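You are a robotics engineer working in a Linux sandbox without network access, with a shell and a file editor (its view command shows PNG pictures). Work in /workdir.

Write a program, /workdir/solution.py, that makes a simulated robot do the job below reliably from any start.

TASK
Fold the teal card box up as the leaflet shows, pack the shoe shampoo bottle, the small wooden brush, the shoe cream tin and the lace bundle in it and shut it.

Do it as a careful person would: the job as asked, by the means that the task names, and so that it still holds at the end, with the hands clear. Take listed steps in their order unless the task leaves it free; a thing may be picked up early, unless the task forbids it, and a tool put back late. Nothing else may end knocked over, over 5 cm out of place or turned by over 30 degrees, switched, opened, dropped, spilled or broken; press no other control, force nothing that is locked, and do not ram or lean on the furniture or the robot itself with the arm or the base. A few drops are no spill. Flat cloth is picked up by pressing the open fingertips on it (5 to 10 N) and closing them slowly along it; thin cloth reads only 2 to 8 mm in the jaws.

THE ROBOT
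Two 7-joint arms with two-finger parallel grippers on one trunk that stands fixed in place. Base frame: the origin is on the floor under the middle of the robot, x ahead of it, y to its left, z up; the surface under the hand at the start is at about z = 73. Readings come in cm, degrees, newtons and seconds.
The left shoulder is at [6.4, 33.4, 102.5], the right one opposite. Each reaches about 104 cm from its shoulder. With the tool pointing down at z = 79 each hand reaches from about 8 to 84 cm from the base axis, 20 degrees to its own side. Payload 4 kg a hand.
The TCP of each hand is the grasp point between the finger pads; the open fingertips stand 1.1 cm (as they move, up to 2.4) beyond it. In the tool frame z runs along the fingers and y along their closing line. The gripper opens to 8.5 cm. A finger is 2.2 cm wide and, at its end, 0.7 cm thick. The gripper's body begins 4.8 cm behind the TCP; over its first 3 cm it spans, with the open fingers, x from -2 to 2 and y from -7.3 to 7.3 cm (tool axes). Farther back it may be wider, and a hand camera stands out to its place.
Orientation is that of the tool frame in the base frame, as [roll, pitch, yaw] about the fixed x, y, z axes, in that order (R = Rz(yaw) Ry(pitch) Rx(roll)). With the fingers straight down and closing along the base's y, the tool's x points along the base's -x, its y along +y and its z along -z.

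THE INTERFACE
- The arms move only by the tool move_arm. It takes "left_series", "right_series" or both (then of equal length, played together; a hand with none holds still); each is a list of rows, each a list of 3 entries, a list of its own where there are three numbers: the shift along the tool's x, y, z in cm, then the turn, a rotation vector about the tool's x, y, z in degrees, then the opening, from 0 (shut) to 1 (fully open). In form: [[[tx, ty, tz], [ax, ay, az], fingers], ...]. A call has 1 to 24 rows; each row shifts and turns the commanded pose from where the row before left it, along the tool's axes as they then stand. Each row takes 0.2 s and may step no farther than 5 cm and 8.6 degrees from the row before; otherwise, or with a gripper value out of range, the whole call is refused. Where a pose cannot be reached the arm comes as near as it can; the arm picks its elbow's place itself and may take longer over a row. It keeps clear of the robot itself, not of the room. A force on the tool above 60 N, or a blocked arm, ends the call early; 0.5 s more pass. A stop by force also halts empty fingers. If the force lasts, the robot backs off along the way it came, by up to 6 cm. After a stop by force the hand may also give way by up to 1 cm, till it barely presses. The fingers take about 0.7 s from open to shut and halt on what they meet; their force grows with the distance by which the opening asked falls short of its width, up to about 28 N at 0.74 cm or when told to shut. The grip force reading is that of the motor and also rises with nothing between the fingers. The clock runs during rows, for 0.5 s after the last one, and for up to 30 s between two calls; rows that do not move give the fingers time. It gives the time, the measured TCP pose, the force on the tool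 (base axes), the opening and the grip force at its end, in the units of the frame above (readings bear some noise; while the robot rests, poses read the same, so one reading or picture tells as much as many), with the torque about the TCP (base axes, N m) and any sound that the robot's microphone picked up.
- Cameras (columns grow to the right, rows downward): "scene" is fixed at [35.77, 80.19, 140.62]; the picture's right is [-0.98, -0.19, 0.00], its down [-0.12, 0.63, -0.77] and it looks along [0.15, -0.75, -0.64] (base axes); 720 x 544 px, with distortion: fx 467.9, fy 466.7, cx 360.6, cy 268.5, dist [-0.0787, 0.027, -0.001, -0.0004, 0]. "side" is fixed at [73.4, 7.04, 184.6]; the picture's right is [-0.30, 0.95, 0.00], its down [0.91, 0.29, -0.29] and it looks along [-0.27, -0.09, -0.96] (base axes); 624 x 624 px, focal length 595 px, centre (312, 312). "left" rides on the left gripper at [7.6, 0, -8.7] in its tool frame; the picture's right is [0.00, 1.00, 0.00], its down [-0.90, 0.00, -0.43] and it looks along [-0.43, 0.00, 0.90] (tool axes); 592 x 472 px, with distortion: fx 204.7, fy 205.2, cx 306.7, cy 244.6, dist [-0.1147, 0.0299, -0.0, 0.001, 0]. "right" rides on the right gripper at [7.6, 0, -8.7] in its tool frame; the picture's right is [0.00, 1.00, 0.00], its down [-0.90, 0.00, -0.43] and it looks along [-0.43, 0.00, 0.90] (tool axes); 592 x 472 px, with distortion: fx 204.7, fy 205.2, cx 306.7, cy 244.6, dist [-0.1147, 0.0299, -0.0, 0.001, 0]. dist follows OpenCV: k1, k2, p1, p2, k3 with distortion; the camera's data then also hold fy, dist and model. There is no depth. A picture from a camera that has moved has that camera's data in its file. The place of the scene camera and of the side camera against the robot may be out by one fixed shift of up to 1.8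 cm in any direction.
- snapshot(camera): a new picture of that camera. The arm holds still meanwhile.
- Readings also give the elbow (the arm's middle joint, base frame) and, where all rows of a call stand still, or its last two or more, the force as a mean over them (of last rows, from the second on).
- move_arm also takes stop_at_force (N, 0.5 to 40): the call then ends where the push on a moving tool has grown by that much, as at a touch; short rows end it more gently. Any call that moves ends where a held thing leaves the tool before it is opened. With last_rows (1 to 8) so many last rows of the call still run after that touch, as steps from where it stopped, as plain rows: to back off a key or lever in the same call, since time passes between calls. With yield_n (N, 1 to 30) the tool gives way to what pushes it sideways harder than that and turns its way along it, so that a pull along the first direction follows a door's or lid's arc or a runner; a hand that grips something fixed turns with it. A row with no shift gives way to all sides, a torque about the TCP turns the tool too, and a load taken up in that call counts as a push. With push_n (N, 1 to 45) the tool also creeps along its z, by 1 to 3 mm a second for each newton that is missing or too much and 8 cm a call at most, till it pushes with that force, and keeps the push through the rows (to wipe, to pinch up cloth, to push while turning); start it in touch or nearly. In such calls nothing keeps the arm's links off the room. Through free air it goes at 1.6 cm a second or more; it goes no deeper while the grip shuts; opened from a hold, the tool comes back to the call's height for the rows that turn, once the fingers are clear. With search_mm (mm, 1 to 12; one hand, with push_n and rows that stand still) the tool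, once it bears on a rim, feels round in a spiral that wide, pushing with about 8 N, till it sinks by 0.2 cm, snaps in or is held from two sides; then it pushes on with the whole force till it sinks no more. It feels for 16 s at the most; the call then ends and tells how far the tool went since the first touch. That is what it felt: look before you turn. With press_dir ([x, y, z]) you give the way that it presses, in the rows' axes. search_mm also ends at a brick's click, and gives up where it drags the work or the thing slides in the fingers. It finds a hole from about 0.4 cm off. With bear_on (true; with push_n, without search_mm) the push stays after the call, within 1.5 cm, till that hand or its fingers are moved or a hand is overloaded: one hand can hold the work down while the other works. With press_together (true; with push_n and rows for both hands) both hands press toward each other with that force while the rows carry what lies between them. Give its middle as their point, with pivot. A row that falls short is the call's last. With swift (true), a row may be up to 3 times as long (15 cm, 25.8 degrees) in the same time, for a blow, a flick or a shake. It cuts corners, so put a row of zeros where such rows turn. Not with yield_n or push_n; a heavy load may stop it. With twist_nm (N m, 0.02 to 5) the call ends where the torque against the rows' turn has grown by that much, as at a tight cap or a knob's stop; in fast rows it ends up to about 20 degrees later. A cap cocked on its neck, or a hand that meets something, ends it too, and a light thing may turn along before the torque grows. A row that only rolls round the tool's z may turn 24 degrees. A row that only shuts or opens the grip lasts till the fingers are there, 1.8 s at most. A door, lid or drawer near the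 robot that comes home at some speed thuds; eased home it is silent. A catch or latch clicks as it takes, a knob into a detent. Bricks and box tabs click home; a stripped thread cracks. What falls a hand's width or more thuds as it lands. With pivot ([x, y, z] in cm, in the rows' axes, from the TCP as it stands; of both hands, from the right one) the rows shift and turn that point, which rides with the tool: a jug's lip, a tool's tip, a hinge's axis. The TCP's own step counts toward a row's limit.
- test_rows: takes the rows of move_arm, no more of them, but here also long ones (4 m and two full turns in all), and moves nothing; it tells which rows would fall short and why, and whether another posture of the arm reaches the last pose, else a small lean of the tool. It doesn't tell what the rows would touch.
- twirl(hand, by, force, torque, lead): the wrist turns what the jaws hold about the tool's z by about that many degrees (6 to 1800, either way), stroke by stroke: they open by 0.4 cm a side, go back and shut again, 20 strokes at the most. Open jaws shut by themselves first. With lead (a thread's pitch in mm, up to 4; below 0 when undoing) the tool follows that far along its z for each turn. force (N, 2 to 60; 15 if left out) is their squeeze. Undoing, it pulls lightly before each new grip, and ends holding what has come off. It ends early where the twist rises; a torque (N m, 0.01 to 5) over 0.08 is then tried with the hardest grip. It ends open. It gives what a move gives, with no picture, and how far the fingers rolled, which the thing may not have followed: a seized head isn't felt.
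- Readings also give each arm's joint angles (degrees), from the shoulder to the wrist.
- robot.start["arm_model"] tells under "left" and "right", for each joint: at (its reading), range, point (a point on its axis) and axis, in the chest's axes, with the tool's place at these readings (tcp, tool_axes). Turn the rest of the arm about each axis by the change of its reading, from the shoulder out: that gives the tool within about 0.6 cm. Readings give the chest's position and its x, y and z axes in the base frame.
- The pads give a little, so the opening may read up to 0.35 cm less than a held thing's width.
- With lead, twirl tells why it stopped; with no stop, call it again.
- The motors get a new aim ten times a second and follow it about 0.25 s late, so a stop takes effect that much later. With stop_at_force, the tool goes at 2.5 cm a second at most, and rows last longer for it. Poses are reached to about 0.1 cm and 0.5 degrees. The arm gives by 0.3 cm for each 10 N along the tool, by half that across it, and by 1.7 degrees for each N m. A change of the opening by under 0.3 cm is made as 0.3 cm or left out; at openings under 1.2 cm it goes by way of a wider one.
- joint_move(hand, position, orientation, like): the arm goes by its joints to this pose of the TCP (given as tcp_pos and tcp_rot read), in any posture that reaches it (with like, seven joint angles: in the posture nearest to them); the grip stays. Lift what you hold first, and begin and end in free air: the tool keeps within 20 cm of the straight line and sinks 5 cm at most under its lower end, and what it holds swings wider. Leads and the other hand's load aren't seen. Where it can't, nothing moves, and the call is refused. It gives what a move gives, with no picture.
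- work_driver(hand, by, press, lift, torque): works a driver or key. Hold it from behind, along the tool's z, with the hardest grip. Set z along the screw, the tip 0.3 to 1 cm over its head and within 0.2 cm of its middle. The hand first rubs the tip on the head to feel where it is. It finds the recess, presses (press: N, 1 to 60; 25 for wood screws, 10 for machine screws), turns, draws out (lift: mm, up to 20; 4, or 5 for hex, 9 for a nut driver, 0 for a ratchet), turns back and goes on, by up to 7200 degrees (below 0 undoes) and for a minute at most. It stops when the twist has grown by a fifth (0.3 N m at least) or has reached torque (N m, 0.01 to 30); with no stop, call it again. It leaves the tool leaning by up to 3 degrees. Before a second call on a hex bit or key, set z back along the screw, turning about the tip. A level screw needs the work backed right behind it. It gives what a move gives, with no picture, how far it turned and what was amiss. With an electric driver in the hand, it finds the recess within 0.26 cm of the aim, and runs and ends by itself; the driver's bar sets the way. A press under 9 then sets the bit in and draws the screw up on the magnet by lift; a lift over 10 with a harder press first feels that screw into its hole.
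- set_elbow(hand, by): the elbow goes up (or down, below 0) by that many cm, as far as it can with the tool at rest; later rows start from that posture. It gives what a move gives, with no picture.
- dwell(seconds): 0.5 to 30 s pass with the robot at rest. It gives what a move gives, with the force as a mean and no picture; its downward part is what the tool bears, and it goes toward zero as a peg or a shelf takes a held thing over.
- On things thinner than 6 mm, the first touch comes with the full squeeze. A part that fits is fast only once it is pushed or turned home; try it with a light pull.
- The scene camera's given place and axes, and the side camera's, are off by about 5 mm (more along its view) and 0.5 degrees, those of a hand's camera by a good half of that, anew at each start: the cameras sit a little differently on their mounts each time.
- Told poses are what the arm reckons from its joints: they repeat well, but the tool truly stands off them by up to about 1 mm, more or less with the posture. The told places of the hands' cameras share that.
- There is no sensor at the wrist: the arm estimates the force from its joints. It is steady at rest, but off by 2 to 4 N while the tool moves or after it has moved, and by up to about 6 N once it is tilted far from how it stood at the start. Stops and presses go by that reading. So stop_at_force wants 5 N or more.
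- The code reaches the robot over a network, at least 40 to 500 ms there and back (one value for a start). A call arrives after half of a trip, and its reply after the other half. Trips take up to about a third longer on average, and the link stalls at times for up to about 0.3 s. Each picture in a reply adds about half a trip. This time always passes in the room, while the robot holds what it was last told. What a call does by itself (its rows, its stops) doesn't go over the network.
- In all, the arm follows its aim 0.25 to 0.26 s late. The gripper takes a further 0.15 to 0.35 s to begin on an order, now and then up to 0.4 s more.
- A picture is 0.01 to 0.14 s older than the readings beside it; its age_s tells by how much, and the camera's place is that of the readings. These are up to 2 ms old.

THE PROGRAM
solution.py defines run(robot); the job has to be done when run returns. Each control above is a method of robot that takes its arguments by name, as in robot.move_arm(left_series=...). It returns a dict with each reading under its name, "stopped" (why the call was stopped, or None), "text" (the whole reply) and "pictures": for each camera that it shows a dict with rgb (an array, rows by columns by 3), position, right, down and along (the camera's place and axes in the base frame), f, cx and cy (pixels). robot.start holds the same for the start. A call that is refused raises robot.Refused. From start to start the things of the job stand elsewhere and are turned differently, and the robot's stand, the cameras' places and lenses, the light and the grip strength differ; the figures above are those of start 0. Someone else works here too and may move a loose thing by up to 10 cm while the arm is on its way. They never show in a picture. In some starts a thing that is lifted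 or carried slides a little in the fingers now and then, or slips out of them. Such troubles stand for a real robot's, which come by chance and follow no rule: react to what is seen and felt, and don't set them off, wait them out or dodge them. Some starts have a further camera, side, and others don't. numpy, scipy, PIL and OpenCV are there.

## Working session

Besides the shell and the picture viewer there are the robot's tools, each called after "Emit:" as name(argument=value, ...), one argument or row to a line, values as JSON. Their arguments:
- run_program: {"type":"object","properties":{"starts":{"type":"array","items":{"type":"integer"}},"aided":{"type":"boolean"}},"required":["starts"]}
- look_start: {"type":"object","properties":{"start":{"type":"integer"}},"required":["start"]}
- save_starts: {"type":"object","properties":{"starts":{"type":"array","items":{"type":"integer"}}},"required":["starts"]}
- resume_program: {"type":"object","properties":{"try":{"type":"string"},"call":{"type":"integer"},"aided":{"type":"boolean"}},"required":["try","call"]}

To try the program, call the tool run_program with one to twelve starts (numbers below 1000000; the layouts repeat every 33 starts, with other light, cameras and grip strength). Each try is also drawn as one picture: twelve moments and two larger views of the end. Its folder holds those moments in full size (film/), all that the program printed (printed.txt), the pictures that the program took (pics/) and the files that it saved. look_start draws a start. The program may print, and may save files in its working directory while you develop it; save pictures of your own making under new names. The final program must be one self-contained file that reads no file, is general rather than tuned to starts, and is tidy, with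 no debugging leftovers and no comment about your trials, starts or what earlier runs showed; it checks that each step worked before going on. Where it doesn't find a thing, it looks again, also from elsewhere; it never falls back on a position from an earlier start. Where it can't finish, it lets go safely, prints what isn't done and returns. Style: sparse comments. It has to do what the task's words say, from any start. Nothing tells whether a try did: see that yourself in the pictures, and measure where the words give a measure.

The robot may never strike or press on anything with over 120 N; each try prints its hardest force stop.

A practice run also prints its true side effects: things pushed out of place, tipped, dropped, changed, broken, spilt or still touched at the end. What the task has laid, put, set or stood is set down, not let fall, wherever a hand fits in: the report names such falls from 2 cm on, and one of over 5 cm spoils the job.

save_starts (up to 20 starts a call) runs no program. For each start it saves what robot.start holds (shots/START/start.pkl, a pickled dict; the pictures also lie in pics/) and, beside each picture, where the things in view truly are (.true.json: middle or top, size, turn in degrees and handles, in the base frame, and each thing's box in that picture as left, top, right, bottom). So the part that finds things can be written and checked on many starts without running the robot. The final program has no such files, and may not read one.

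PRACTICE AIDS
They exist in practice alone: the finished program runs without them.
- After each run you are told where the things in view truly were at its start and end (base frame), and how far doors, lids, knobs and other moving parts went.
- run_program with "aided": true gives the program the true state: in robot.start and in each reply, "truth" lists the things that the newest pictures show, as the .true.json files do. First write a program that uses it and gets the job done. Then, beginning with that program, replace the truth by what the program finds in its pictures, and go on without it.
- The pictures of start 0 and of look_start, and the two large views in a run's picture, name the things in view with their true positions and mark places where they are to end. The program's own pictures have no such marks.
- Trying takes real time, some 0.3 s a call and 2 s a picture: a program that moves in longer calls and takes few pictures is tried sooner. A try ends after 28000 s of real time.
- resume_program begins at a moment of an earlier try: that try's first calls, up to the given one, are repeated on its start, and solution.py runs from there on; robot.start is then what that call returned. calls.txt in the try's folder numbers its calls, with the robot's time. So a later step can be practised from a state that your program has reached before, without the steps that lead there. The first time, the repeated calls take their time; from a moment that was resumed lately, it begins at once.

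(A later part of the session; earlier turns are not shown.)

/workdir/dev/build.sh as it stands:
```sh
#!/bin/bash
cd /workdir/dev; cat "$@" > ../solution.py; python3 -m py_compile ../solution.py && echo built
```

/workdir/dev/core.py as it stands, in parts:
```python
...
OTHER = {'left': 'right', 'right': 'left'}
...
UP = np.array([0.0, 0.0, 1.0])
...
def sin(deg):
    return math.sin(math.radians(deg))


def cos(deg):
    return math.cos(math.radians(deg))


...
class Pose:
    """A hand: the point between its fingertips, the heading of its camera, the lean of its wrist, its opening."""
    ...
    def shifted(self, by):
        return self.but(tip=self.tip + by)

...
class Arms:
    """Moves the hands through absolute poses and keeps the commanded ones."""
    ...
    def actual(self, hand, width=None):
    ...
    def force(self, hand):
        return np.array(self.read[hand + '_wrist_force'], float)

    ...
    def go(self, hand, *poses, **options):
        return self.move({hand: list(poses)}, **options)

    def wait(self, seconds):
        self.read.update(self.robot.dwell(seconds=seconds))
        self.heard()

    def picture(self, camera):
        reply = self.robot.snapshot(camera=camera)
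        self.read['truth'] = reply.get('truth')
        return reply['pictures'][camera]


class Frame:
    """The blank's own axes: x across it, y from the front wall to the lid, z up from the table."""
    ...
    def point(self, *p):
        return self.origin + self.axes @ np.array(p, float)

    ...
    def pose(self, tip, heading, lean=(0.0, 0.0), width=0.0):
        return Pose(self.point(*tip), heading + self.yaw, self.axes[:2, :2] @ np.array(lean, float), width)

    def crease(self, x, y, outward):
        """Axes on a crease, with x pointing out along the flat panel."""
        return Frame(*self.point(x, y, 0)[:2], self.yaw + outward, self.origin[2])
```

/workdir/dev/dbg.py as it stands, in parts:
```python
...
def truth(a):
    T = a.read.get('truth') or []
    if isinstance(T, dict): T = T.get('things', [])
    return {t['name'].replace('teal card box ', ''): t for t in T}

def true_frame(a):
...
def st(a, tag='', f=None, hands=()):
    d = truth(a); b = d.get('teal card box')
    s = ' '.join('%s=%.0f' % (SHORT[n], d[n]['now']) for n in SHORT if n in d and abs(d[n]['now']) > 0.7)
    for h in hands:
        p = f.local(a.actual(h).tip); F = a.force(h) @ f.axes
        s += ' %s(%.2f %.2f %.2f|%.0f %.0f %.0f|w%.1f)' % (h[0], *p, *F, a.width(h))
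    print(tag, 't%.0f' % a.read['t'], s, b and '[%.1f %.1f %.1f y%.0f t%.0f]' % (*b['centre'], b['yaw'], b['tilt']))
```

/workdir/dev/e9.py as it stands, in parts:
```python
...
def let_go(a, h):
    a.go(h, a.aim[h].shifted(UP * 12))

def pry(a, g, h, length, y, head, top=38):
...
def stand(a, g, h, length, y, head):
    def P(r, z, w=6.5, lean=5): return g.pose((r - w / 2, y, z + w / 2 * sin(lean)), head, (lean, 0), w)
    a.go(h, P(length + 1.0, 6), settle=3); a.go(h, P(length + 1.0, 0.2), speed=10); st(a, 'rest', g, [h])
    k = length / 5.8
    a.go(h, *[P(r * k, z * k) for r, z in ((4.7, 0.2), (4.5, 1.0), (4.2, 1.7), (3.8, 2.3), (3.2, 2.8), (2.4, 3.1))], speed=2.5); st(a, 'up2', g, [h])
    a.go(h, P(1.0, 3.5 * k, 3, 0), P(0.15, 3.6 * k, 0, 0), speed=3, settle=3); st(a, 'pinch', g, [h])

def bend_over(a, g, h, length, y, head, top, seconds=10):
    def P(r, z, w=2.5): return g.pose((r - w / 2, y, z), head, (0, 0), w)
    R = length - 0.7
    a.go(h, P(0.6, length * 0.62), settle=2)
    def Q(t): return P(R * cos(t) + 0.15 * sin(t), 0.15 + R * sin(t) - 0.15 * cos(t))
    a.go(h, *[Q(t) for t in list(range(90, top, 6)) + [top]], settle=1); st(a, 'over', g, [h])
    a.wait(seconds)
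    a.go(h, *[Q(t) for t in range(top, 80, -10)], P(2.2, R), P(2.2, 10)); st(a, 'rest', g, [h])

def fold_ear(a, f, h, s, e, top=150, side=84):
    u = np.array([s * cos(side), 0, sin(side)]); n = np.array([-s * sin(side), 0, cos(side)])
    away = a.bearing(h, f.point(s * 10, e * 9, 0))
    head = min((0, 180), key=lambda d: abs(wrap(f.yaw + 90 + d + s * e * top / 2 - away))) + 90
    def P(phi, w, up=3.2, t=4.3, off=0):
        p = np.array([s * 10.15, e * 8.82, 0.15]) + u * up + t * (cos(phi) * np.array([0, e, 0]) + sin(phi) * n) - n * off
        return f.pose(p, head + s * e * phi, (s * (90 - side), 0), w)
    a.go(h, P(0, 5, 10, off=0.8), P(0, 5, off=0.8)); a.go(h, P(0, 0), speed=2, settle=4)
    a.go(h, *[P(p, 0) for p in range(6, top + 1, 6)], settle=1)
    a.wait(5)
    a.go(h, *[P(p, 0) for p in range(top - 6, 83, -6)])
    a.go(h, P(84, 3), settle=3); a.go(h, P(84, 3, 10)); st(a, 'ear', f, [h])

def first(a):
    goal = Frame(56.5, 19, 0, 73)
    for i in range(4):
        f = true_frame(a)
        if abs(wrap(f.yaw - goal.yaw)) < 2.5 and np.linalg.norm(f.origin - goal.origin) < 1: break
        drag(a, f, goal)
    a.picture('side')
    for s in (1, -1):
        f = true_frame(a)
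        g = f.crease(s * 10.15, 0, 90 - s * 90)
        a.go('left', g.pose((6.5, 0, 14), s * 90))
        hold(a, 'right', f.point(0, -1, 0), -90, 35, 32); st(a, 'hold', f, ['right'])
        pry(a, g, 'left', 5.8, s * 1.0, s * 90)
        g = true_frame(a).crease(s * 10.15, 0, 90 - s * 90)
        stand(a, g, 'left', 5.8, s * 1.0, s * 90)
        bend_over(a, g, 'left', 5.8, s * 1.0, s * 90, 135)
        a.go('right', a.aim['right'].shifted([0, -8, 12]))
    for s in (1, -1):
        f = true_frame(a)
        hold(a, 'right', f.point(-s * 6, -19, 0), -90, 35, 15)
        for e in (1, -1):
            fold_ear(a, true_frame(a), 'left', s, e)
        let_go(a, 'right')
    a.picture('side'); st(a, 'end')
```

Emit:
run_program(
  starts=[1],
  aided=true,
)

```text
start 1: the program ran to its end; ended at 254 s after 101 calls; force stops 0; side effects: none; picture: runs/023_start1/film.png
truly, at the start (base frame, cm): teal card box middle [63.1, 17.9, 73.1], turned 28.0 degrees; shoe shampoo bottle middle [57.8, -14.7, 74.4], turned 73.0 degrees; teal card box inside top [63.0, 18.0, 73.3], turned 28.0 degrees; small wooden brush middle [64.1, -16.7, 74.5], turned 68.0 degrees; shoe cream tin middle [70.7, -19.0, 74.4], turned 71.0 degrees; lace bundle middle [77.3, -21.2, 74.3], turned 75.0 degrees; teal card box left back ear middle [46.0, 22.1, 73.1], turned to 0.0 degrees (shut 90.0, open 0.0); teal card box left side middle [51.6, 11.7, 73.1], turned to 0.0 degrees (shut 90.0, open 0.0); teal card box back wall middle [57.4, 28.5, 73.1], turned to -0.0 degrees (shut 90.0, open 0.0); cream goods tray middle [67.3, -17.8, 73.6], turned 71.0 degrees; teal card box left lid wing middle [41.2, 33.4, 73.1], turned to 0.0 degrees (shut 90.0, open 0.0);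 teal card box left front ear middle [57.1, 1.4, 73.1], turned to -0.0 degrees (shut 90.0, open 0.0); teal card box lid middle [51.9, 38.7, 73.1], turned to -0.0 degrees (shut 90.0, open 0.0); teal card box front wall middle [68.8, 7.2, 73.1], turned to -0.0 degrees (shut 90.0, open 0.0); teal card box right back ear middle [69.0, 34.4, 73.1], turned to 0.0 degrees (shut 90.0, open 0.0); teal card box wall top middle [70.3, 4.4, 73.1], turned to 0.0 degrees (shut 90.0, open 0.0)
truly, at the end (base frame, cm): teal card box middle [57.7, 18.2, 73.2], turned 0.0 degrees; shoe shampoo bottle middle [57.8, -14.7, 74.4], turned 73.0 degrees; teal card box inside top [57.7, 18.4, 73.3], turned 0.0 degrees; small wooden brush middle [64.1, -16.7, 74.5], turned 68.0 degrees; shoe cream tin middle [70.7, -19.0, 74.4], turned 71.0 degrees; lace bundle middle [77.3, -21.2, 74.3], turned 75.0 degrees; teal card box left front ear middle [50.0, 9.0, 76.5], turned to 84.0 degrees (shut 90.0, open 0.0); teal card box left side middle [47.1, 18.1, 76.0], turned to 80.2 degrees (shut 90.0, open 0.0); teal card box front wall middle [57.8, 6.1, 73.2], turned to 0.0 degrees (shut 90.0, open 0.0); teal card box inner wall middle [57.8, -0.3, 73.2], turned to 0.1 degrees (shut 90.0, open 0.0); teal card box wall top middle [57.8, 2.9, 73.2], turned to -0.1 degrees (shut 90.0, open 0.0); teal card box right front ear middle [65.6, 9.1, 76.6], turned to 83.8 degrees (shut 90.0, open 0.0); teal card box left back ear middle [49.9, 27.3, 76.5], turned to 84.3 degrees (shut 90.0, open 0.0); cream goods tray middle [67.3, -17.8, 73.6], turned 71.0 degrees; teal card box right side middle [68.4, 18.3, 76.0], turned to 78.7 degrees (shut 90.0, open 0.0); teal card box right back ear middle [65.5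, 27.4, 76.6], turned to 84.1 degrees (shut 90.0, open 0.0)
truly, parts that move: teal card box left back ear turns from 90 (shut) to 0 (open) degrees: 0 at the start, -0.9 to 150.2 on the way, 84.3 at the end; teal card box left side turns from 90 (shut) to 0 (open) degrees: 0 at the start, 0 to 134.7 on the way, 80.2 at the end; teal card box back wall turns from 90 (shut) to 0 (open) degrees: -0 at the start, -0.3 to -0 on the way, -0.2 at the end; teal card box left lid wing turns from 90 (shut) to 0 (open) degrees: 0 at the start, 0 to 0.1 on the way, 0 at the end; teal card box left front ear turns from 90 (shut) to 0 (open) degrees: -0 at the start, -0.9 to 149.3 on the way, 84 at the end; teal card box lid turns from 90 (shut) to 0 (open) degrees: -0 at the start, -0 to 0.1 on the way, 0.1 at the end; teal card box front wall turns from 90 (shut) to 0 (open) degrees: -0 at the start, -0.1 to 0.1 on the way, 0 at the end; teal card box right back ear turns from 90 (shut) to 0 (open) degrees: 0 at the start, 0 to 150.4 on the way, 84.1 at the end
dragged t14  l(0.48 26.64 0.30|-3 -3 7|w0.0) r(-2.00 -16.55 0.61|5 1 7|w0.0) [60.7 19.5 73.2 y11 t0]
dragged t22  l(0.12 25.92 0.30|-2 -1 8|w0.0) r(-0.85 -17.79 0.39|4 -1 5|w0.0) [59.0 19.0 73.2 y5 t0]
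dragged t29  l(0.17 25.95 0.30|0 -1 8|w0.0) r(-0.31 -17.88 0.31|5 -0 6|w0.0) [57.7 19.0 73.2 y3 t0]
dragged t35  l(0.10 25.97 0.31|-4 0 9|w0.0) r(0.01 -17.94 0.31|5 -2 5|w0.0) [57.1 19.0 73.2 y1 t0]
hold t49  r(0.25 -0.84 0.91|-6 -7 28|w0.0) [57.2 19.1 73.1 y1 t0]
edge t57 RS=4 l(5.60 1.27 0.40|18 2 1|w0.0) [56.4 19.3 73.1 y2 t0]
up t60 RS=39 l(4.28 1.27 3.67|15 2 7|w0.0) [56.4 19.3 73.1 y2 t0]
rest t64 RS=15 l(3.66 0.93 0.49|1 -1 1|w6.5) [56.4 19.3 73.1 y2 t0]
up2 t68 RS=58 l(-0.24 0.94 3.88|9 2 3|w6.6) [56.4 19.3 73.1 y2 t0]
pinch t70 RS=88 l(0.15 0.87 3.91|-1 1 6|w0.3) [56.4 19.3 73.1 y2 t0]
over t74 RS=131 l(-4.54 1.00 4.03|4 1 3|w2.5) [56.4 19.3 73.1 y2 t0]
rest t88 RS=78 l(1.08 0.99 9.99|1 -0 0|w2.5) [56.4 19.3 73.1 y2 t0]
hold t97 RS=78 r(0.20 -0.98 0.92|-7 -7 30|w0.0) [56.4 18.8 73.1 y2 t0]
edge t104 LS=3 RS=78 l(5.18 -1.12 0.11|10 0 -1|w0.0) [57.4 19.0 73.1 y1 t0]
edge t106 LS=4 RS=78 l(4.44 -1.12 0.20|14 -0 1|w0.0) [58.1 18.9 73.1 y1 t0]
up t110 LS=39 RS=78 l(2.64 -1.09 3.53|14 -1 5|w0.0) [58.6 18.9 73.1 y1 t0]
rest t115 LS=15 RS=78 l(3.40 -1.00 0.37|-1 0 -0|w6.5) [58.6 18.9 73.1 y1 t0]
up2 t119 LS=63 RS=78 l(-0.72 -0.98 3.34|6 1 3|w6.6) [58.6 18.9 73.1 y1 t0]
pinch t121 LS=90 RS=78 l(0.02 -0.99 3.46|1 -1 0|w0.3) [58.6 18.9 73.1 y1 t0]
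over t125 LS=134 RS=78 l(-4.74 -0.99 3.84|3 2 2|w2.5) [58.6 18.9 73.1 y1 t0]
rest t138 LS=80 RS=78 lfe=-1 lbe=-1 l(0.86 -1.00 9.87|-1 1 -0|w2.5) [58.5 18.9 73.1 y1 t0]
ear t172 RS=79 lfe=-1 rbe=84 l(6.98 9.26 10.46|1 -0 -1|w3.0) [57.6 18.2 73.2 y0 t0]
ear t198 LS=80 RS=79 lfe=-1 rfe=84 rbe=84 l(6.86 -9.26 10.39|1 -1 -0|w3.0) [57.7 18.2 73.2 y0 t0]
ear t228 LS=80 lfe=-1 rfe=84 lbe=84 rbe=84 l(-6.88 9.22 10.42|1 -1 1|w3.0) [57.8 18.2 73.2 y0 t0]
ear t252 LS=80 RS=79 lfe=84 rfe=84 lbe=84 rbe=84 l(-6.91 -9.30 10.39|0 1 1|w3.0) [57.7 18.2 73.2 y0 t0]
end t254 LS=80 RS=79 lfe=84 rfe=84 lbe=84 rbe=84 [57.7 18.2 73.2 y0 t0]
```

```bash
cd /workdir
cat > dev/e10.py <<'E'

def hold2(a, h, point, way, lean, head, force=30):
    P = lambda z: Pose(point + UP * (z + 0.55 * sin(lean)), head, (lean * cos(way), lean * sin(way)))
    a.go(h, P(14), P(1.3), settle=1)
    free = a.force(h)[2]; z = 0.3 - 0.035 * force
    for i in range(3):
        a.go(h, P(z), speed=4, settle=1)
        miss = force - (a.force(h)[2] - free)
        if miss < 4: break
        z -= 0.045 * miss

def curl(beta, iota, t, out=0.0):
    mid = (beta + iota) / 2
    return (5.81 * cos(beta) + 0.68 * cos(mid) + t * cos(iota) + out * sin(iota),
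            0.15 + 5.81 * sin(beta) + 0.68 * sin(mid) + t * sin(iota) - out * cos(iota))

def front(a, h, head):
    f = true_frame(a); k = OTHER[h]
    g = f.crease(0, -15.3, -90)
    a.go(h, g.pose((6.5, 0, 14), head))
    hold2(a, k, f.point(0, 3, 0), f.yaw + 90, 35, 0); st(a, 'hold', f, [k])
    pry(a, g, h, 6.05, 0, head)
    g = true_frame(a).crease(0, -15.3, -90)
    stand(a, g, h, 6.05, 0, head)
    g = true_frame(a).crease(0, -9.16, -90)
    def P(r, z, w, lean=0): return g.pose((r - w / 2 * cos(lean), 0, z + w / 2 * sin(lean)), head, (lean, 0), w)
    a.go(h, *[P(*curl(b, 90, 3.3), 0) for b in range(5, 51, 5)], speed=5); st(a, 'lifted', g, [h])
    a.go(h, P(*curl(50, 90, 3.3, 0.15), 2.0), settle=2)
    for b, i in ((60, 112), (75, 131), (90, 149), (90, 165), (88, 182)):
        a.go(h, P(*curl(b, i, 4.2, 0.15), 2.0), speed=4); st(a, 'push', g, [h])
    a.go(h, P(-3.5, 9.0, 2), P(1, 10, 2), P(3, 13, 2), speed=8); st(a, 'rest', g, [h])
    a.picture('scene')
    a.go(h, P(11.5, 9, 5.5, 45), P(11.5, 4.9, 5.5, 45))
    for r, z, w, lean in ((7, 4.9, 5.5, 45), (3.9, 4.9, 5.5, 45), (2, 4.5, 5.5, 45), (0.3, 4.1, 5.5, 45), (0.15, 4.1, 5.0, 30), (0.15, 4.1, 4.5, 15),
                          (0.15, 3.9, 4.0, 0), (0.15, 2.4, 3.5, 0), (0.15, 1.7, 2.2, 0), (0.15, 1.7, 1.2, 0)):
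        a.go(h, P(r, z, w, lean), speed=3, settle=1); st(a, 'roll', g, [h])
    a.go(h, P(-0.34, 1.7, 0), settle=5); st(a, 'shut', g, [h])
    a.go(h, P(1.1, 1.7, 3), settle=4); st(a, 'open', g, [h])
    a.go(h, P(1.1, 12, 3)); let_go(a, k); st(a, 'done', g, [h])
    a.picture('scene'); a.picture('side'); st(a, 'done')
E
cat > dev/r.py <<'E'

def run(robot):
    a = Arms(robot)
    a.picture('side'); a.go('left', a.aim['left'].shifted([0, 15, 5]))
    front(a, 'right', 90)
E
dev/build.sh core.py dbg.py e9.py e10.py r.py; tail -3 runs/023_start1/calls.txt | cut -c1-150
```

```text
built
99 252.5 s move_arm
100 253.9 s move_arm
101 254.1 s snapshot
```

Emit:
resume_program(
  try="023_start1",
  call=100,
  aided=true,
)

```text
start 1: the program ran to its end; ended at 332 s after 43 calls; force stops 0; side effects: none; picture: runs/024_start1/film.png
truly, at the start (base frame, cm): teal card box middle [63.1, 17.9, 73.1], turned 28.0 degrees; shoe shampoo bottle middle [57.8, -14.7, 74.4], turned 73.0 degrees; teal card box inside top [63.0, 18.0, 73.3], turned 28.0 degrees; small wooden brush middle [64.1, -16.7, 74.5], turned 68.0 degrees; shoe cream tin middle [70.7, -19.0, 74.4], turned 71.0 degrees; lace bundle middle [77.3, -21.2, 74.3], turned 75.0 degrees; teal card box left back ear middle [46.0, 22.1, 73.1], turned to 0.0 degrees (shut 90.0, open 0.0); teal card box left side middle [51.6, 11.7, 73.1], turned to 0.0 degrees (shut 90.0, open 0.0); teal card box back wall middle [57.4, 28.5, 73.1], turned to -0.0 degrees (shut 90.0, open 0.0); cream goods tray middle [67.3, -17.8, 73.6], turned 71.0 degrees; teal card box left lid wing middle [41.2, 33.4, 73.1], turned to 0.0 degrees (shut 90.0, open 0.0); teal card box left front ear middle [57.1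, 1.4, 73.1], turned to -0.0 degrees (shut 90.0, open 0.0); teal card box lid middle [51.9, 38.7, 73.1], turned to -0.0 degrees (shut 90.0, open 0.0); teal card box front wall middle [68.8, 7.2, 73.1], turned to -0.0 degrees (shut 90.0, open 0.0); teal card box right back ear middle [69.0, 34.4, 73.1], turned to 0.0 degrees (shut 90.0, open 0.0); teal card box wall top middle [70.3, 4.4, 73.1], turned to 0.0 degrees (shut 90.0, open 0.0)
truly, at the end (base frame, cm): teal card box middle [58.1, 18.4, 73.2], turned 0.0 degrees; shoe shampoo bottle middle [57.8, -14.7, 74.4], turned 73.0 degrees; teal card box inside top [58.1, 18.6, 73.3], turned 0.0 degrees; small wooden brush middle [64.1, -16.7, 74.5], turned 68.0 degrees; shoe cream tin middle [70.7, -19.0, 74.4], turned 71.0 degrees; lace bundle middle [77.3, -21.2, 74.3], turned 75.0 degrees; teal card box inner wall middle [58.1, 7.4, 80.5], turned to 65.5 degrees (shut 90.0, open 0.0); teal card box wall top middle [58.1, 5.6, 78.1], turned to 14.1 degrees (shut 90.0, open 0.0); teal card box front wall middle [58.1, 7.5, 75.5], turned to 52.7 degrees (shut 90.0, open 0.0); teal card box left front ear middle [50.4, 9.5, 76.5], turned to 87.7 degrees (shut 90.0, open 0.0); teal card box right front ear middle [66.0, 9.5, 76.6], turned to 87.8 degrees (shut 90.0, open 0.0); teal card box left back ear middle [50.4, 27.5, 76.5], turned to 84.3 degrees (shut 90.0, open 0.0); teal card box right back ear middle [66.0, 27.6, 76.6], turned to 84.1 degrees (shut 90.0, open 0.0); teal card box back wall middle [58.1, 30.5, 73.2], turned to 0.0 degrees (shut 90.0, open 0.0); teal card box left side middle [47.5, 18.4, 76.0], turned to 80.2 degrees (shut 90.0, open 0.0); teal card box right side middle [68.8, 18.4, 76.0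], turned to 78.8 degrees (shut 90.0, open 0.0)
truly, parts that move: teal card box left back ear turns from 90 (shut) to 0 (open) degrees: 0 at the start, -0.9 to 150.2 on the way, 84.3 at the end; teal card box left side turns from 90 (shut) to 0 (open) degrees: 0 at the start, 0 to 134.7 on the way, 80.2 at the end; teal card box back wall turns from 90 (shut) to 0 (open) degrees: -0 at the start, -0.3 to -0 on the way, 0 at the end; teal card box left lid wing turns from 90 (shut) to 0 (open) degrees: 0 at the start, 0 to 0.1 on the way, 0 at the end; teal card box left front ear turns from 90 (shut) to 0 (open) degrees: -0 at the start, -0.9 to 149.3 on the way, 87.7 at the end; teal card box lid turns from 90 (shut) to 0 (open) degrees: -0 at the start, -0 to 0.1 on the way, 0.1 at the end; teal card box front wall turns from 90 (shut) to 0 (open) degrees: -0 at the start, -0.1 to 92.6 on the way, 52.7 at the end; teal card box right back ear turns from 90 (shut) to 0 (open) degrees: 0 at the start, 0 to 150.4 on the way, 84.1 at the end
=84 rfe=84 lbe=84 rbe=84 FW=60 WT=5 IW=50 r(0.47 0.07 9.77|2 1 1|w2.0) [58.0 18.5 73.1 y0 t0]
push t293 LS=80 RS=78 lfe=86 rfe=86 lbe=84 rbe=84 FW=75 WT=6 IW=52 r(-2.31 0.04 9.71|2 -0 2|w2.0) [58.0 18.4 73.1 y0 t0]
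push t295 LS=80 RS=78 lfe=90 rfe=90 lbe=84 rbe=84 FW=90 WT=7 IW=56 r(-4.89 0.04 8.86|2 1 2|w2.0) [58.1 18.4 73.1 y0 t0]
push t296 LS=80 RS=78 lfe=92 rfe=92 lbe=84 rbe=84 FW=91 WT=10 IW=66 r(-5.51 0.04 7.83|1 1 5|w2.0) [58.1 18.4 73.1 y0 t0]
push t297 LS=80 RS=78 lfe=92 rfe=92 lbe=84 rbe=84 FW=91 WT=11 IW=80 r(-5.67 0.06 6.69|0 -0 6|w2.0) [58.1 18.4 73.1 y0 t0]
rest t299 LS=80 RS=78 lfe=88 rfe=88 lbe=84 rbe=84 FW=47 WT=1 IW=39 r(2.05 0.03 12.93|0 0 -2|w2.0) [58.1 18.4 73.1 y0 t0]
roll t306 LS=80 RS=78 lfe=88 rfe=88 lbe=84 rbe=84 FW=60 WT=2 IW=42 r(5.04 0.09 6.81|2 2 1|w5.6) [58.1 18.4 73.1 y0 t0]
roll t308 LS=80 RS=78 lfe=88 rfe=88 lbe=84 rbe=84 FW=77 WT=3 IW=49 r(1.92 0.08 6.80|-1 3 2|w5.6) [58.1 18.4 73.1 y0 t0]
roll t310 LS=79 RS=78 lfe=89 rfe=89 lbe=84 rbe=84 FW=89 WT=4 IW=50 r(-0.01 0.05 6.44|1 1 3|w5.6) [58.1 18.4 73.1 y0 t0]
roll t312 LS=79 RS=78 lfe=97 rfe=96 lbe=84 rbe=84 FW=92 WT=7 IW=60 r(-1.66 0.02 6.09|2 2 2|w5.6) [58.1 18.4 73.1 y0 t0]
roll t313 LS=79 RS=78 lfe=104 rfe=102 lbe=84 rbe=84 FW=93 WT=11 IW=78 r(-2.09 0.03 5.43|4 1 4|w4.8) [58.1 18.4 73.1 y0 t0]
roll t315 LS=79 RS=78 lfe=104 rfe=102 lbe=84 rbe=84 FW=93 WT=10 IW=81 r(-2.21 0.08 5.83|6 -2 14|w4.5) [58.1 18.4 73.1 y0 t0]
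roll t317 LS=80 RS=79 lfe=104 rfe=103 lbe=84 rbe=84 FW=93 WT=10 IW=84 r(-2.24 0.12 6.22|9 -6 29|w4.2) [58.1 18.4 73.1 y0 t0]
roll t319 LS=80 RS=80 lfe=103 rfe=102 lbe=84 rbe=84 FW=92 WT=9 IW=88 r(-2.04 0.17 6.07|14 -13 46|w3.9) [58.1 18.4 73.1 y0 t0]
roll t320 LS=81 RS=81 lfe=101 rfe=100 lbe=84 rbe=84 FW=92 WT=3 IW=96 r(-1.93 0.20 5.92|8 -11 51|w3.8) [58.1 18.4 73.1 y0 t0]
roll t322 LS=82 RS=82 lfe=100 rfe=99 lbe=84 rbe=84 FW=92 WT=2 IW=102 r(-1.67 0.23 5.86|5 -12 51|w3.3) [58.1 18.4 73.1 y0 t0]
shut t324 LS=83 RS=83 lfe=98 rfe=96 lbe=84 rbe=84 FW=91 WT=1 IW=107 r(-1.29 0.24 5.83|6 -11 51|w2.6) [58.1 18.4 73.1 y0 t0]
open t326 LS=86 RS=86 lfe=90 rfe=90 lbe=84 rbe=84 FW=90 WT=32 IW=118 r(-1.19 0.25 3.71|0 -4 25|w3.4) [58.1 18.4 73.1 y0 t0]
  ! 328 stopped in row 3 (right hand): the held thing left the tool; the commanded pose is now the measured one
done t331 LS=80 RS=79 lfe=88 rfe=88 lbe=84 rbe=84 FW=53 WT=14 IW=66 r(-0.31 0.06 11.96|2 1 1|w3.1) [58.1 18.4 73.2 y0 t0]
done t331 LS=80 RS=79 lfe=88 rfe=88 lbe=84 rbe=84 FW=53 WT=14 IW=66 [58.1 18.4 73.2 y0 t0]
```

```bash
cd /workdir; head -12 runs/024_start1/printed.txt | cut -c1-200; python3 - <<'E'
from PIL import Image
import glob
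fs=sorted(glob.glob('/workdir/runs/024_start1/film/*.png'))
print(fs, Image.open(fs[0]).size)
ims=[Image.open(f).crop((230,150,530,400)).resize((450,375),Image.LANCZOS) for f in fs[6:]]
W=Image.new('RGB',(1350,750))
for i,m in enumerate(ims): W.paste(m,(450*(i%3),375*(i//3)))
W.save('/workdir/view/a.png')
E
```

```text
hold t265 LS=80 RS=79 lfe=84 rfe=84 lbe=84 rbe=84 l(0.12 2.97 0.45|-8 1 28|w0.0) [57.7 18.2 73.1 y0 t0]
edge t272 LS=80 RS=79 lfe=84 rfe=84 lbe=84 rbe=84 r(6.12 0.29 0.08|17 1 1|w0.0) [58.0 18.4 73.1 y0 t0]
up t275 LS=80 RS=79 lfe=84 rfe=84 lbe=84 rbe=84 WT=14 IW=27 r(4.61 0.34 3.87|16 -0 8|w0.0) [58.0 18.5 73.1 y0 t0]
rest t280 LS=80 RS=79 lfe=84 rfe=84 lbe=84 rbe=84 WT=-1 IW=8 r(3.73 0.02 0.46|1 1 1|w6.5) [58.0 18.5 73.1 y0 t0]
up2 t284 LS=80 RS=79 lfe=84 rfe=84 lbe=84 rbe=84 WT=14 IW=49 r(-0.54 0.21 3.62|5 2 3|w6.6) [58.0 18.5 73.1 y0 t0]
pinch t286 LS=80 RS=79 lfe=84 rfe=84 lbe=84 rbe=84 FW=5 WT=12 IW=73 r(0.31 0.16 3.77|1 1 2|w0.3) [58.0 18.5 73.1 y0 t0]
lifted t289 LS=80 RS=79 lfe=84 rfe=84 lbe=84 rbe=84 FW=53 WT=2 IW=34 r(3.94 0.13 8.26|1 3 -4|w0.3) [58.0 18.5 73.1 y0 t0]
push t292 LS=80 RS=79 lfe=84 rfe=84 lbe=84 rbe=84 FW=60 WT=5 IW=50 r(0.47 0.07 9.77|2 1 1|w2.0) [58.0 18.5 73.1 y0 t0]
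push t293 LS=80 RS=78 lfe=86 rfe=86 lbe=84 rbe=84 FW=75 WT=6 IW=52 r(-2.31 0.04 9.71|2 -0 2|w2.0) [58.0 18.4 73.1 y0 t0]
push t295 LS=80 RS=78 lfe=90 rfe=90 lbe=84 rbe=84 FW=90 WT=7 IW=56 r(-4.89 0.04 8.86|2 1 2|w2.0) [58.1 18.4 73.1 y0 t0]
push t296 LS=80 RS=78 lfe=92 rfe=92 lbe=84 rbe=84 FW=91 WT=10 IW=66 r(-5.51 0.04 7.83|1 1 5|w2.0) [58.1 18.4 73.1 y0 t0]
push t297 LS=80 RS=78 lfe=92 rfe=92 lbe=84 rbe=84 FW=91 WT=11 IW=80 r(-5.67 0.06 6.69|0 -0 6|w2.0) [58.1 18.4 73.1 y0 t0]
['/workdir/runs/024_start1/film/00_0s.png', '/workdir/runs/024_start1/film/01_22s.png', '/workdir/runs/024_start1/film/02_51s.png', '/workdir/runs/024_start1/film/03_68s.png', '/workdir/runs/024_start1/film/04_91s.png', '/workdir/runs/024_start1/film/05_110s.png', '/workdir/runs/024_start1/film/06_151s.png', '/workdir/runs/024_start1/film/07_179s.png', '/workdir/runs/024_start1/film/08_215s.png', '/workdir/runs/024_start1/film/09_253s.png', '/workdir/runs/024_start1/film/10_300s.png', '/workdir/runs/024_start1/film/11_332s.png'] (640, 400)
```

View /workdir/view/a.png

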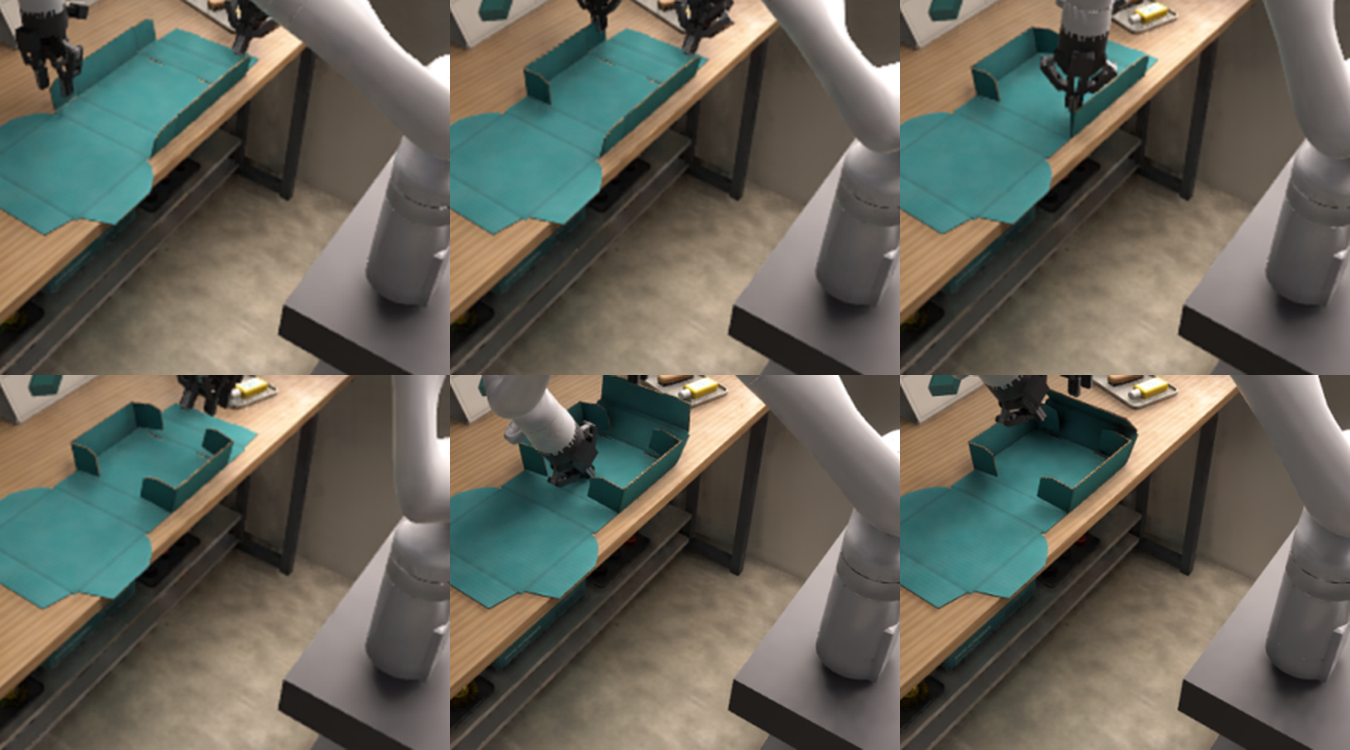

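```bash
cd /workdir
awk '$2>67 && $2<76' runs/023_start1/calls.txt | cut -c1-100
cat > dev/r.py <<'E'

def run(robot):
    a = Arms(robot)
    a.picture('side')
    f = true_frame(a); g = f.crease(10.15, 0, 0); h = 'left'
    a.aim[h].width = 0; a.aim['right'].width = 0
    def P(r, z, w=2.5): return g.pose((r - w / 2, 1, z), 90, (0, 0), w)
    R = 5.1
    def Q(t): return P(R * cos(t) + 0.15 * sin(t), 0.15 + R * sin(t) - 0.15 * cos(t))
    a.go(h, P(0.6, 3.6), settle=2)
    now = lambda: truth(a)['right side']['now']
    for top, secs in ((135, 0), (135, 0), (135, 5), (135, 25), (135, 30), (145, 0), (155, 0), (165, 0), (165, 15)):
        a.go(h, *[Q(t) for t in list(range(90, top, 10)) + [top]], settle=1)
        m = now(); F = a.force(h) @ g.axes
        if secs: a.wait(secs)
        m2 = now(); F2 = a.force(h) @ g.axes
        a.go(h, *[Q(t) for t in range(top - 10, 80, -10)], P(2.4, R))
        print(top, secs, 'reached', m, m2, F.round(), F2.round(), 'rest', now(), truth(a).get('right front ear', {}).get('now'))
    a.wait(20); print(now())
E
dev/build.sh core.py dbg.py r.py
```

```text
32 68.0 s move_arm
33 69.9 s move_arm
34 71.3 s move_arm
35 74.0 s move_arm
built
```

Emit:
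resume_program(
  try="023_start1",
  call=33,
  aided=true,
)

```text
start 1: the program ran to its end; ended at 211 s after 25 calls; force stops 0; side effects: care box is still touched; picture: runs/025_start1/film.png
truly, at the start (base frame, cm): teal card box middle [63.1, 17.9, 73.1], turned 28.0 degrees; shoe shampoo bottle middle [57.8, -14.7, 74.4], turned 73.0 degrees; teal card box inside top [63.0, 18.0, 73.3], turned 28.0 degrees; small wooden brush middle [64.1, -16.7, 74.5], turned 68.0 degrees; shoe cream tin middle [70.7, -19.0, 74.4], turned 71.0 degrees; lace bundle middle [77.3, -21.2, 74.3], turned 75.0 degrees; teal card box left back ear middle [46.0, 22.1, 73.1], turned to 0.0 degrees (shut 90.0, open 0.0); teal card box left side middle [51.6, 11.7, 73.1], turned to 0.0 degrees (shut 90.0, open 0.0); teal card box back wall middle [57.4, 28.5, 73.1], turned to -0.0 degrees (shut 90.0, open 0.0); cream goods tray middle [67.3, -17.8, 73.6], turned 71.0 degrees; teal card box left lid wing middle [41.2, 33.4, 73.1], turned to 0.0 degrees (shut 90.0, open 0.0); teal card box left front ear middle [57.1, 1.4, 73.1], turned to -0.0 degrees (shut 90.0, open 0.0); teal card box lid middle [51.9, 38.7, 73.1], turned to -0.0 degrees (shut 90.0, open 0.0); teal card box front wall middle [68.8, 7.2, 73.1], turned to -0.0 degrees (shut 90.0, open 0.0); teal card box right back ear middle [69.0, 34.4, 73.1], turned to 0.0 degrees (shut 90.0, open 0.0); teal card box wall top middle [70.3, 4.4, 73.1], turned to 0.0 degrees (shut 90.0, open 0.0)
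truly, at the end (base frame, cm): teal card box middle [56.5, 19.4, 73.1], turned 2.0 degrees; shoe shampoo bottle middle [57.8, -14.7, 74.4], turned 73.0 degrees; teal card box inside top [56.5, 19.6, 73.3], turned 2.0 degrees; small wooden brush middle [64.1, -16.7, 74.5], turned 68.0 degrees; shoe cream tin middle [70.7, -19.0, 74.4], turned 71.0 degrees; lace bundle middle [77.3, -21.2, 74.3], turned 75.0 degrees; teal card box right side middle [66.6, 19.7, 76.1], turned to 90.9 degrees (shut 90.0, open 0.0); teal card box front wall middle [56.9, 7.4, 73.2], turned to 0.0 degrees (shut 90.0, open 0.0); teal card box right back ear middle [68.3, 30.8, 76.1], turned to -41.5 degrees (shut 90.0, open 0.0); teal card box right front ear middle [68.9, 8.8, 76.1], turned to -41.6 degrees (shut 90.0, open 0.0); teal card box wall top middle [57.0, 4.1, 73.2], turned to -0.0 degrees (shut 90.0, open 0.0); teal card box left side middle [43.5, 19.1, 73.2], turned to 0.0 degrees (shut 90.0, open 0.0); teal card box back wall middle [56.2, 31.5, 73.1], turned to 0.0 degrees (shut 90.0, open 0.0); teal card box inner wall middle [57.1, 1.0, 73.1], turned to 0.0 degrees (shut 90.0, open 0.0); teal card box left front ear middle [43.8, 7.3, 73.2], turned to 0.1 degrees (shut 90.0, open 0.0); teal card box left back ear middle [43.1, 30.8, 73.2], turned to 0.0 degrees (shut 90.0, open 0.0)
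truly, parts that move: teal card box left back ear turns from 90 (shut) to 0 (open) degrees: 0 at the start, 0 to 0 on the way, 0 at the end; teal card box left side turns from 90 (shut) to 0 (open) degrees: 0 at the start, 0 to 0 on the way, 0 at the end; teal card box back wall turns from 90 (shut) to 0 (open) degrees: -0 at the start, -0 to -0 on the way, 0 at the end; teal card box left lid wing turns from 90 (shut) to 0 (open) degrees: 0 at the start, 0 to 0.1 on the way, 0.1 at the end; teal card box left front ear turns from 90 (shut) to 0 (open) degrees: -0 at the start, -0 to 0.1 on the way, 0.1 at the end; teal card box lid turns from 90 (shut) to 0 (open) degrees: -0 at the start, -0 to -0 on the way, 0 at the end; teal card box front wall turns from 90 (shut) to 0 (open) degrees: -0 at the start, -0 to -0 on the way, 0 at the end; teal card box right back ear turns from 90 (shut) to 0 (open) degrees: 0 at the start, -73.1 to 0.1 on the way, -41.5 at the end
135 0 reached 133.5 133.5 [4. 1. 1.] [4. 1. 1.] rest 68.4 0.0
135 0 reached 134.4 134.4 [ 4. -1.  4.] [ 4. -1.  4.] rest 72.4 -0.4
135 5 reached 134.5 134.5 [ 5. -1.  2.] [ 5. -1.  2.] rest 79.2 -0.6
135 25 reached 134.8 135.0 [5. 0. 3.] [5. 1. 3.] rest 80.3 -1.4
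135 30 reached 135.1 135.1 [5. 2. 3.] [5. 2. 3.] rest 80.3 -1.4
145 0 reached 139.6 139.6 [6. 1. 6.] [6. 1. 6.] rest 81.5 -0.7
155 0 reached 143.8 143.8 [ 8.  2. 13.] [ 8.  2. 13.] rest 83.2 -7.0
165 0 reached 149.0 149.0 [ 4.  1. 18.] [ 4.  1. 18.] rest 85.8 -20.0
165 15 reached 153.6 159.4 [ 4.  3. 15.] [4. 1. 9.] rest 91.2 -41.6
90.9
```

```bash
cd /workdir
python3 - <<'E'
s=open('/workdir/dev/e9.py').read()
old=s[s.index('def bend_over'):s.index('def fold_ear')]
new='''def bend_over(a, g, h, length, y, head, top, seconds=6):
    def P(r, z, w=2.5): return g.pose((r - w / 2, y, z), head, (0, 0), w)
    R = length - 0.9
    a.go(h, P(0.6, length * 0.62), settle=2)
    def Q(t): return P(R * cos(t) + 0.15 * sin(t), 0.15 + R * sin(t) - 0.15 * cos(t))
    a.go(h, *[Q(t) for t in list(range(90, top, 6)) + [top]], settle=1)
    extra = 0
    for i in range(8):
        st(a, 'over', g, [h])
        lag = a.actual(h).tip[2] - Q(top).tip[2]
        if lag < 0.25: break
        extra = min(extra + lag * 0.7, 1.0)
        a.go(h, Q(top).shifted(UP * -extra), settle=4)
    a.go(h, Q(top).shifted(UP * -0.4 * extra)); a.wait(seconds); st(a, 'held', g, [h])
    a.go(h, *[Q(t) for t in range(top, 90, -10)], P(1.25, R), P(1.25, 10)); st(a, 'rest', g, [h])

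'''
s=s.replace(old,new)
s=s.replace("a.go(h, P(0, 5, 10, off=0.8), P(0, 5, off=0.8)); a.go(h, P(0, 0), speed=2, settle=4)\n    a.go(h, *[P(p, 0) for p in range(6, top + 1, 6)], settle=1)",
"a.go(h, P(-12, 6, 10), P(-12, 6)); a.go(h, P(-12, 0), speed=2, settle=4)\n    a.go(h, *[P(p, 0) for p in range(-6, top + 1, 6)], settle=1)")
s=s.replace("top=150, side=84","top=150, side=86").replace("s * e * top / 2","s * e * (top - 12) / 2")
s=s.replace("s * 1.0, s * 90, 135)","s * 1.0, s * 90, 150)")
s=s.replace('''def first(a):
    goal = Frame(56.5, 19, 0, 73)
    for i in range(4):''','''def first(a, resumed=False):
    goal = Frame(56.5, 19, 0, 73)
    for i in range(0 if resumed else 4):''')
old=s[s.index("        a.go('left', g.pose((6.5, 0, 14)"):s.index("        bend_over(a, g, 'left'")]
s=s.replace(old,"        if s < 0 or not resumed:\n"+''.join('    '+l+'\n' for l in old.splitlines()))
open('/workdir/dev/e9.py','w').write(s)
s=open('/workdir/dev/e10.py').read()
s=s.replace("    for b, i in ((60, 112), (75, 131), (90, 149), (90, 165), (88, 182)):\n        a.go(h, P(*curl(b, i, 4.2, 0.15), 2.0), speed=4); st(a, 'push', g, [h])",
"    a.go(h, *[P(*curl(b, i, 4.2, 0.15), 2.0) for b, i in ((60, 112), (75, 131), (90, 149), (90, 165), (88, 182))], speed=4); st(a, 'push', g, [h])")
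s=s.replace("a.go(h, P(r, z, w, lean), speed=3, settle=1); st(a, 'roll', g, [h])","a.go(h, P(r, z, w, lean), speed=3, settle=1)\n        if r < 1: st(a, 'roll', g, [h])")
open('/workdir/dev/e10.py','w').write(s)
E
cat > dev/r.py <<'E'

def run(robot):
    a = Arms(robot)
    a.aim['left'].width = 0; a.aim['right'].width = 0
    first(a, True)
    a.go('left', a.aim['left'].shifted([0, 15, 5]))
    front(a, 'right', 90)
E
dev/build.sh core.py dbg.py e9.py e10.py r.py
```

```text
built
```

Emit:
resume_program(
  try="023_start1",
  call=33,
  aided=true,
)

```text
start 1: the program ran to its end; ended at 320 s after 104 calls; force stops 0; side effects: none; picture: runs/026_start1/film.png
truly, at the start (base frame, cm): teal card box middle [63.1, 17.9, 73.1], turned 28.0 degrees; shoe shampoo bottle middle [57.8, -14.7, 74.4], turned 73.0 degrees; teal card box inside top [63.0, 18.0, 73.3], turned 28.0 degrees; small wooden brush middle [64.1, -16.7, 74.5], turned 68.0 degrees; shoe cream tin middle [70.7, -19.0, 74.4], turned 71.0 degrees; lace bundle middle [77.3, -21.2, 74.3], turned 75.0 degrees; teal card box left back ear middle [46.0, 22.1, 73.1], turned to 0.0 degrees (shut 90.0, open 0.0); teal card box left side middle [51.6, 11.7, 73.1], turned to 0.0 degrees (shut 90.0, open 0.0); teal card box back wall middle [57.4, 28.5, 73.1], turned to -0.0 degrees (shut 90.0, open 0.0); cream goods tray middle [67.3, -17.8, 73.6], turned 71.0 degrees; teal card box left lid wing middle [41.2, 33.4, 73.1], turned to 0.0 degrees (shut 90.0, open 0.0); teal card box left front ear middle [57.1, 1.4, 73.1], turned to -0.0 degrees (shut 90.0, open 0.0); teal card box lid middle [51.9, 38.7, 73.1], turned to -0.0 degrees (shut 90.0, open 0.0); teal card box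 front wall middle [68.8, 7.2, 73.1], turned to -0.0 degrees (shut 90.0, open 0.0); teal card box right back ear middle [69.0, 34.4, 73.1], turned to 0.0 degrees (shut 90.0, open 0.0); teal card box wall top middle [70.3, 4.4, 73.1], turned to 0.0 degrees (shut 90.0, open 0.0)
truly, at the end (base frame, cm): teal card box middle [57.1, 20.1, 73.2], turned 0.0 degrees; shoe shampoo bottle middle [57.8, -14.7, 74.4], turned 73.0 degrees; teal card box inside top [57.1, 20.3, 73.3], turned 0.0 degrees; small wooden brush middle [64.1, -16.7, 74.5], turned 68.0 degrees; shoe cream tin middle [70.7, -19.0, 74.4], turned 71.0 degrees; lace bundle middle [77.3, -21.2, 74.3], turned 75.0 degrees; teal card box right front ear middle [64.5, 11.0, 76.3], turned to 84.4 degrees (shut 90.0, open 0.0); teal card box left front ear middle [49.6, 11.1, 76.3], turned to 84.4 degrees (shut 90.0, open 0.0); teal card box front wall middle [57.1, 8.1, 73.1], turned to -0.0 degrees (shut 90.0, open 0.0); teal card box wall top middle [57.0, 4.8, 73.2], turned to 0.2 degrees (shut 90.0, open 0.0); teal card box left back ear middle [49.7, 29.3, 76.3], turned to 84.2 degrees (shut 90.0, open 0.0); teal card box left side middle [46.7, 20.2, 76.1], turned to 85.2 degrees (shut 90.0, open 0.0); teal card box right back ear middle [64.6, 29.2, 76.3], turned to 83.7 degrees (shut 90.0, open 0.0); teal card box right side middle [67.5, 20.1, 76.1], turned to 85.4 degrees (shut 90.0, open 0.0); teal card box inner wall middle [57.0, 1.6, 73.2], turned to -0.2 degrees (shut 90.0, open 0.0); teal card box back wall middle [57.2, 32.2, 73.2], turned to 0.0 degrees (shut 90.0, open 0.0)
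truly, parts that move: teal card box left back ear turns from 90 (shut) to 0 (open) degrees: 0 at the start, -34 to 150.5 on the way, 84.2 at the end; teal card box left side turns from 90 (shut) to 0 (open) degrees: 0 at the start, -0.1 to 148.4 on the way, 85.2 at the end; teal card box back wall turns from 90 (shut) to 0 (open) degrees: -0 at the start, -0.4 to 0.3 on the way, 0 at the end; teal card box left lid wing turns from 90 (shut) to 0 (open) degrees: 0 at the start, 0 to 0 on the way, 0 at the end; teal card box left front ear turns from 90 (shut) to 0 (open) degrees: -0 at the start, -34.1 to 150.8 on the way, 84.4 at the end; teal card box lid turns from 90 (shut) to 0 (open) degrees: -0 at the start, -0 to -0 on the way, -0 at the end; teal card box front wall turns from 90 (shut) to 0 (open) degrees: -0 at the start, -1.3 to 0.4 on the way, -0 at the end; teal card box right back ear turns from 90 (shut) to 0 (open) degrees: 0 at the start, -20.3 to 150.1 on the way, 83.7 at the end
03|2 -1 -0|w3.0) [56.9 17.7 73.2 y1 t0]
ear t191 LS=87 RS=86 lfe=-16 rfe=84 rbe=84 l(6.35 -9.25 9.87|0 2 1|w3.0) [56.7 17.7 73.2 y2 t0]
ear t222 LS=85 lfe=-16 rfe=84 lbe=84 rbe=84 l(-6.66 9.32 9.88|-1 -1 -1|w3.0) [56.7 17.7 73.2 y2 t0]
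ear t248 LS=85 RS=86 lfe=84 rfe=84 lbe=84 rbe=84 l(-6.58 -9.12 9.86|-0 -1 0|w3.0) [57.0 17.8 73.2 y1 t0]
end t249 LS=85 RS=86 lfe=84 rfe=84 lbe=84 rbe=84 [56.9 17.8 73.2 y1 t0]
hold t260 LS=85 RS=86 lfe=84 rfe=84 lbe=84 rbe=84 l(0.08 2.98 0.47|-7 1 27|w0.0) [56.9 17.8 73.1 y1 t0]
edge t267 LS=85 RS=86 lfe=84 rfe=84 lbe=84 rbe=84 r(6.52 0.30 0.02|20 -3 27|w0.0) [57.0 17.8 73.1 y1 t0]
up t270 LS=85 RS=86 lfe=84 rfe=84 lbe=84 rbe=84 WT=7 IW=7 r(5.64 0.06 1.46|19 -0 3|w0.0) [57.1 18.3 73.1 y0 t0]
rest t275 LS=85 RS=86 lfe=84 rfe=84 lbe=84 rbe=84 r(4.52 -0.20 0.16|6 -6 25|w6.8) [57.1 18.3 73.1 y0 t0]
up2 t278 LS=85 RS=86 lfe=84 rfe=84 lbe=84 rbe=84 WT=5 IW=6 r(1.41 0.18 1.34|20 1 3|w6.8) [57.3 19.3 73.1 y0 t0]
pinch t280 LS=85 RS=85 lfe=84 rfe=84 lbe=84 rbe=84 r(0.54 -0.22 1.74|-0 -0 1|w0.0) [57.4 20.5 73.1 y0 t0]
lifted t284 LS=85 RS=85 lfe=84 rfe=84 lbe=84 rbe=84 r(4.28 -0.21 6.48|0 3 -0|w0.0) [57.4 20.5 73.1 y0 t0]
push t289 LS=85 RS=85 lfe=84 rfe=84 lbe=84 rbe=84 r(-5.11 0.07 4.60|2 -2 7|w2.0) [57.4 20.4 73.1 y0 t0]
rest t291 LS=85 RS=85 lfe=84 rfe=84 lbe=84 rbe=84 r(2.30 -0.16 10.88|-0 -0 -0|w2.0) [57.4 20.4 73.1 y0 t0]
roll t302 LS=85 RS=85 lfe=84 rfe=84 lbe=84 rbe=84 r(-1.26 -0.14 3.87|-1 1 0|w5.5) [57.4 20.3 73.1 y0 t0]
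roll t304 LS=85 RS=85 lfe=84 rfe=84 lbe=84 rbe=84 r(-1.67 -0.15 3.21|-0 1 0|w4.9) [57.4 20.3 73.1 y0 t0]
roll t306 LS=85 RS=85 lfe=84 rfe=84 lbe=84 rbe=84 r(-1.63 -0.13 2.51|1 0 -1|w4.5) [57.4 20.3 73.1 y0 t0]
roll t308 LS=85 RS=85 lfe=84 rfe=84 lbe=84 rbe=84 r(-1.53 -0.15 1.66|-1 1 0|w4.0) [57.4 20.3 73.1 y0 t0]
roll t309 LS=85 RS=85 lfe=84 rfe=84 lbe=84 rbe=84 r(-1.26 -0.13 0.40|-2 1 4|w3.5) [57.4 20.3 73.1 y0 t0]
roll t311 LS=85 RS=85 lfe=84 rfe=84 lbe=84 rbe=84 r(-1.12 -0.09 0.35|-5 0 10|w2.3) [57.4 20.3 73.1 y0 t0]
roll t312 LS=85 RS=85 lfe=84 rfe=84 lbe=84 rbe=84 r(-0.49 -0.06 0.35|-4 0 10|w1.0) [57.4 20.3 73.1 y0 t0]
shut t314 LS=85 RS=85 lfe=84 rfe=84 lbe=84 rbe=84 r(-0.22 -0.00 0.30|-4 1 10|w0.0) [57.4 20.3 73.1 y0 t0]
open t316 LS=85 RS=85 lfe=84 rfe=84 lbe=84 rbe=84 r(-0.14 0.04 0.27|0 -0 12|w3.1) [57.4 20.3 73.1 y0 t0]
done t319 LS=85 RS=85 lfe=84 rfe=84 lbe=84 rbe=84 r(-0.17 -0.12 9.78|1 1 -0|w3.0) [57.1 20.1 73.2 y0 t0]
done t319 LS=85 RS=85 lfe=84 rfe=84 lbe=84 rbe=84 [57.1 20.1 73.2 y0 t0]
```

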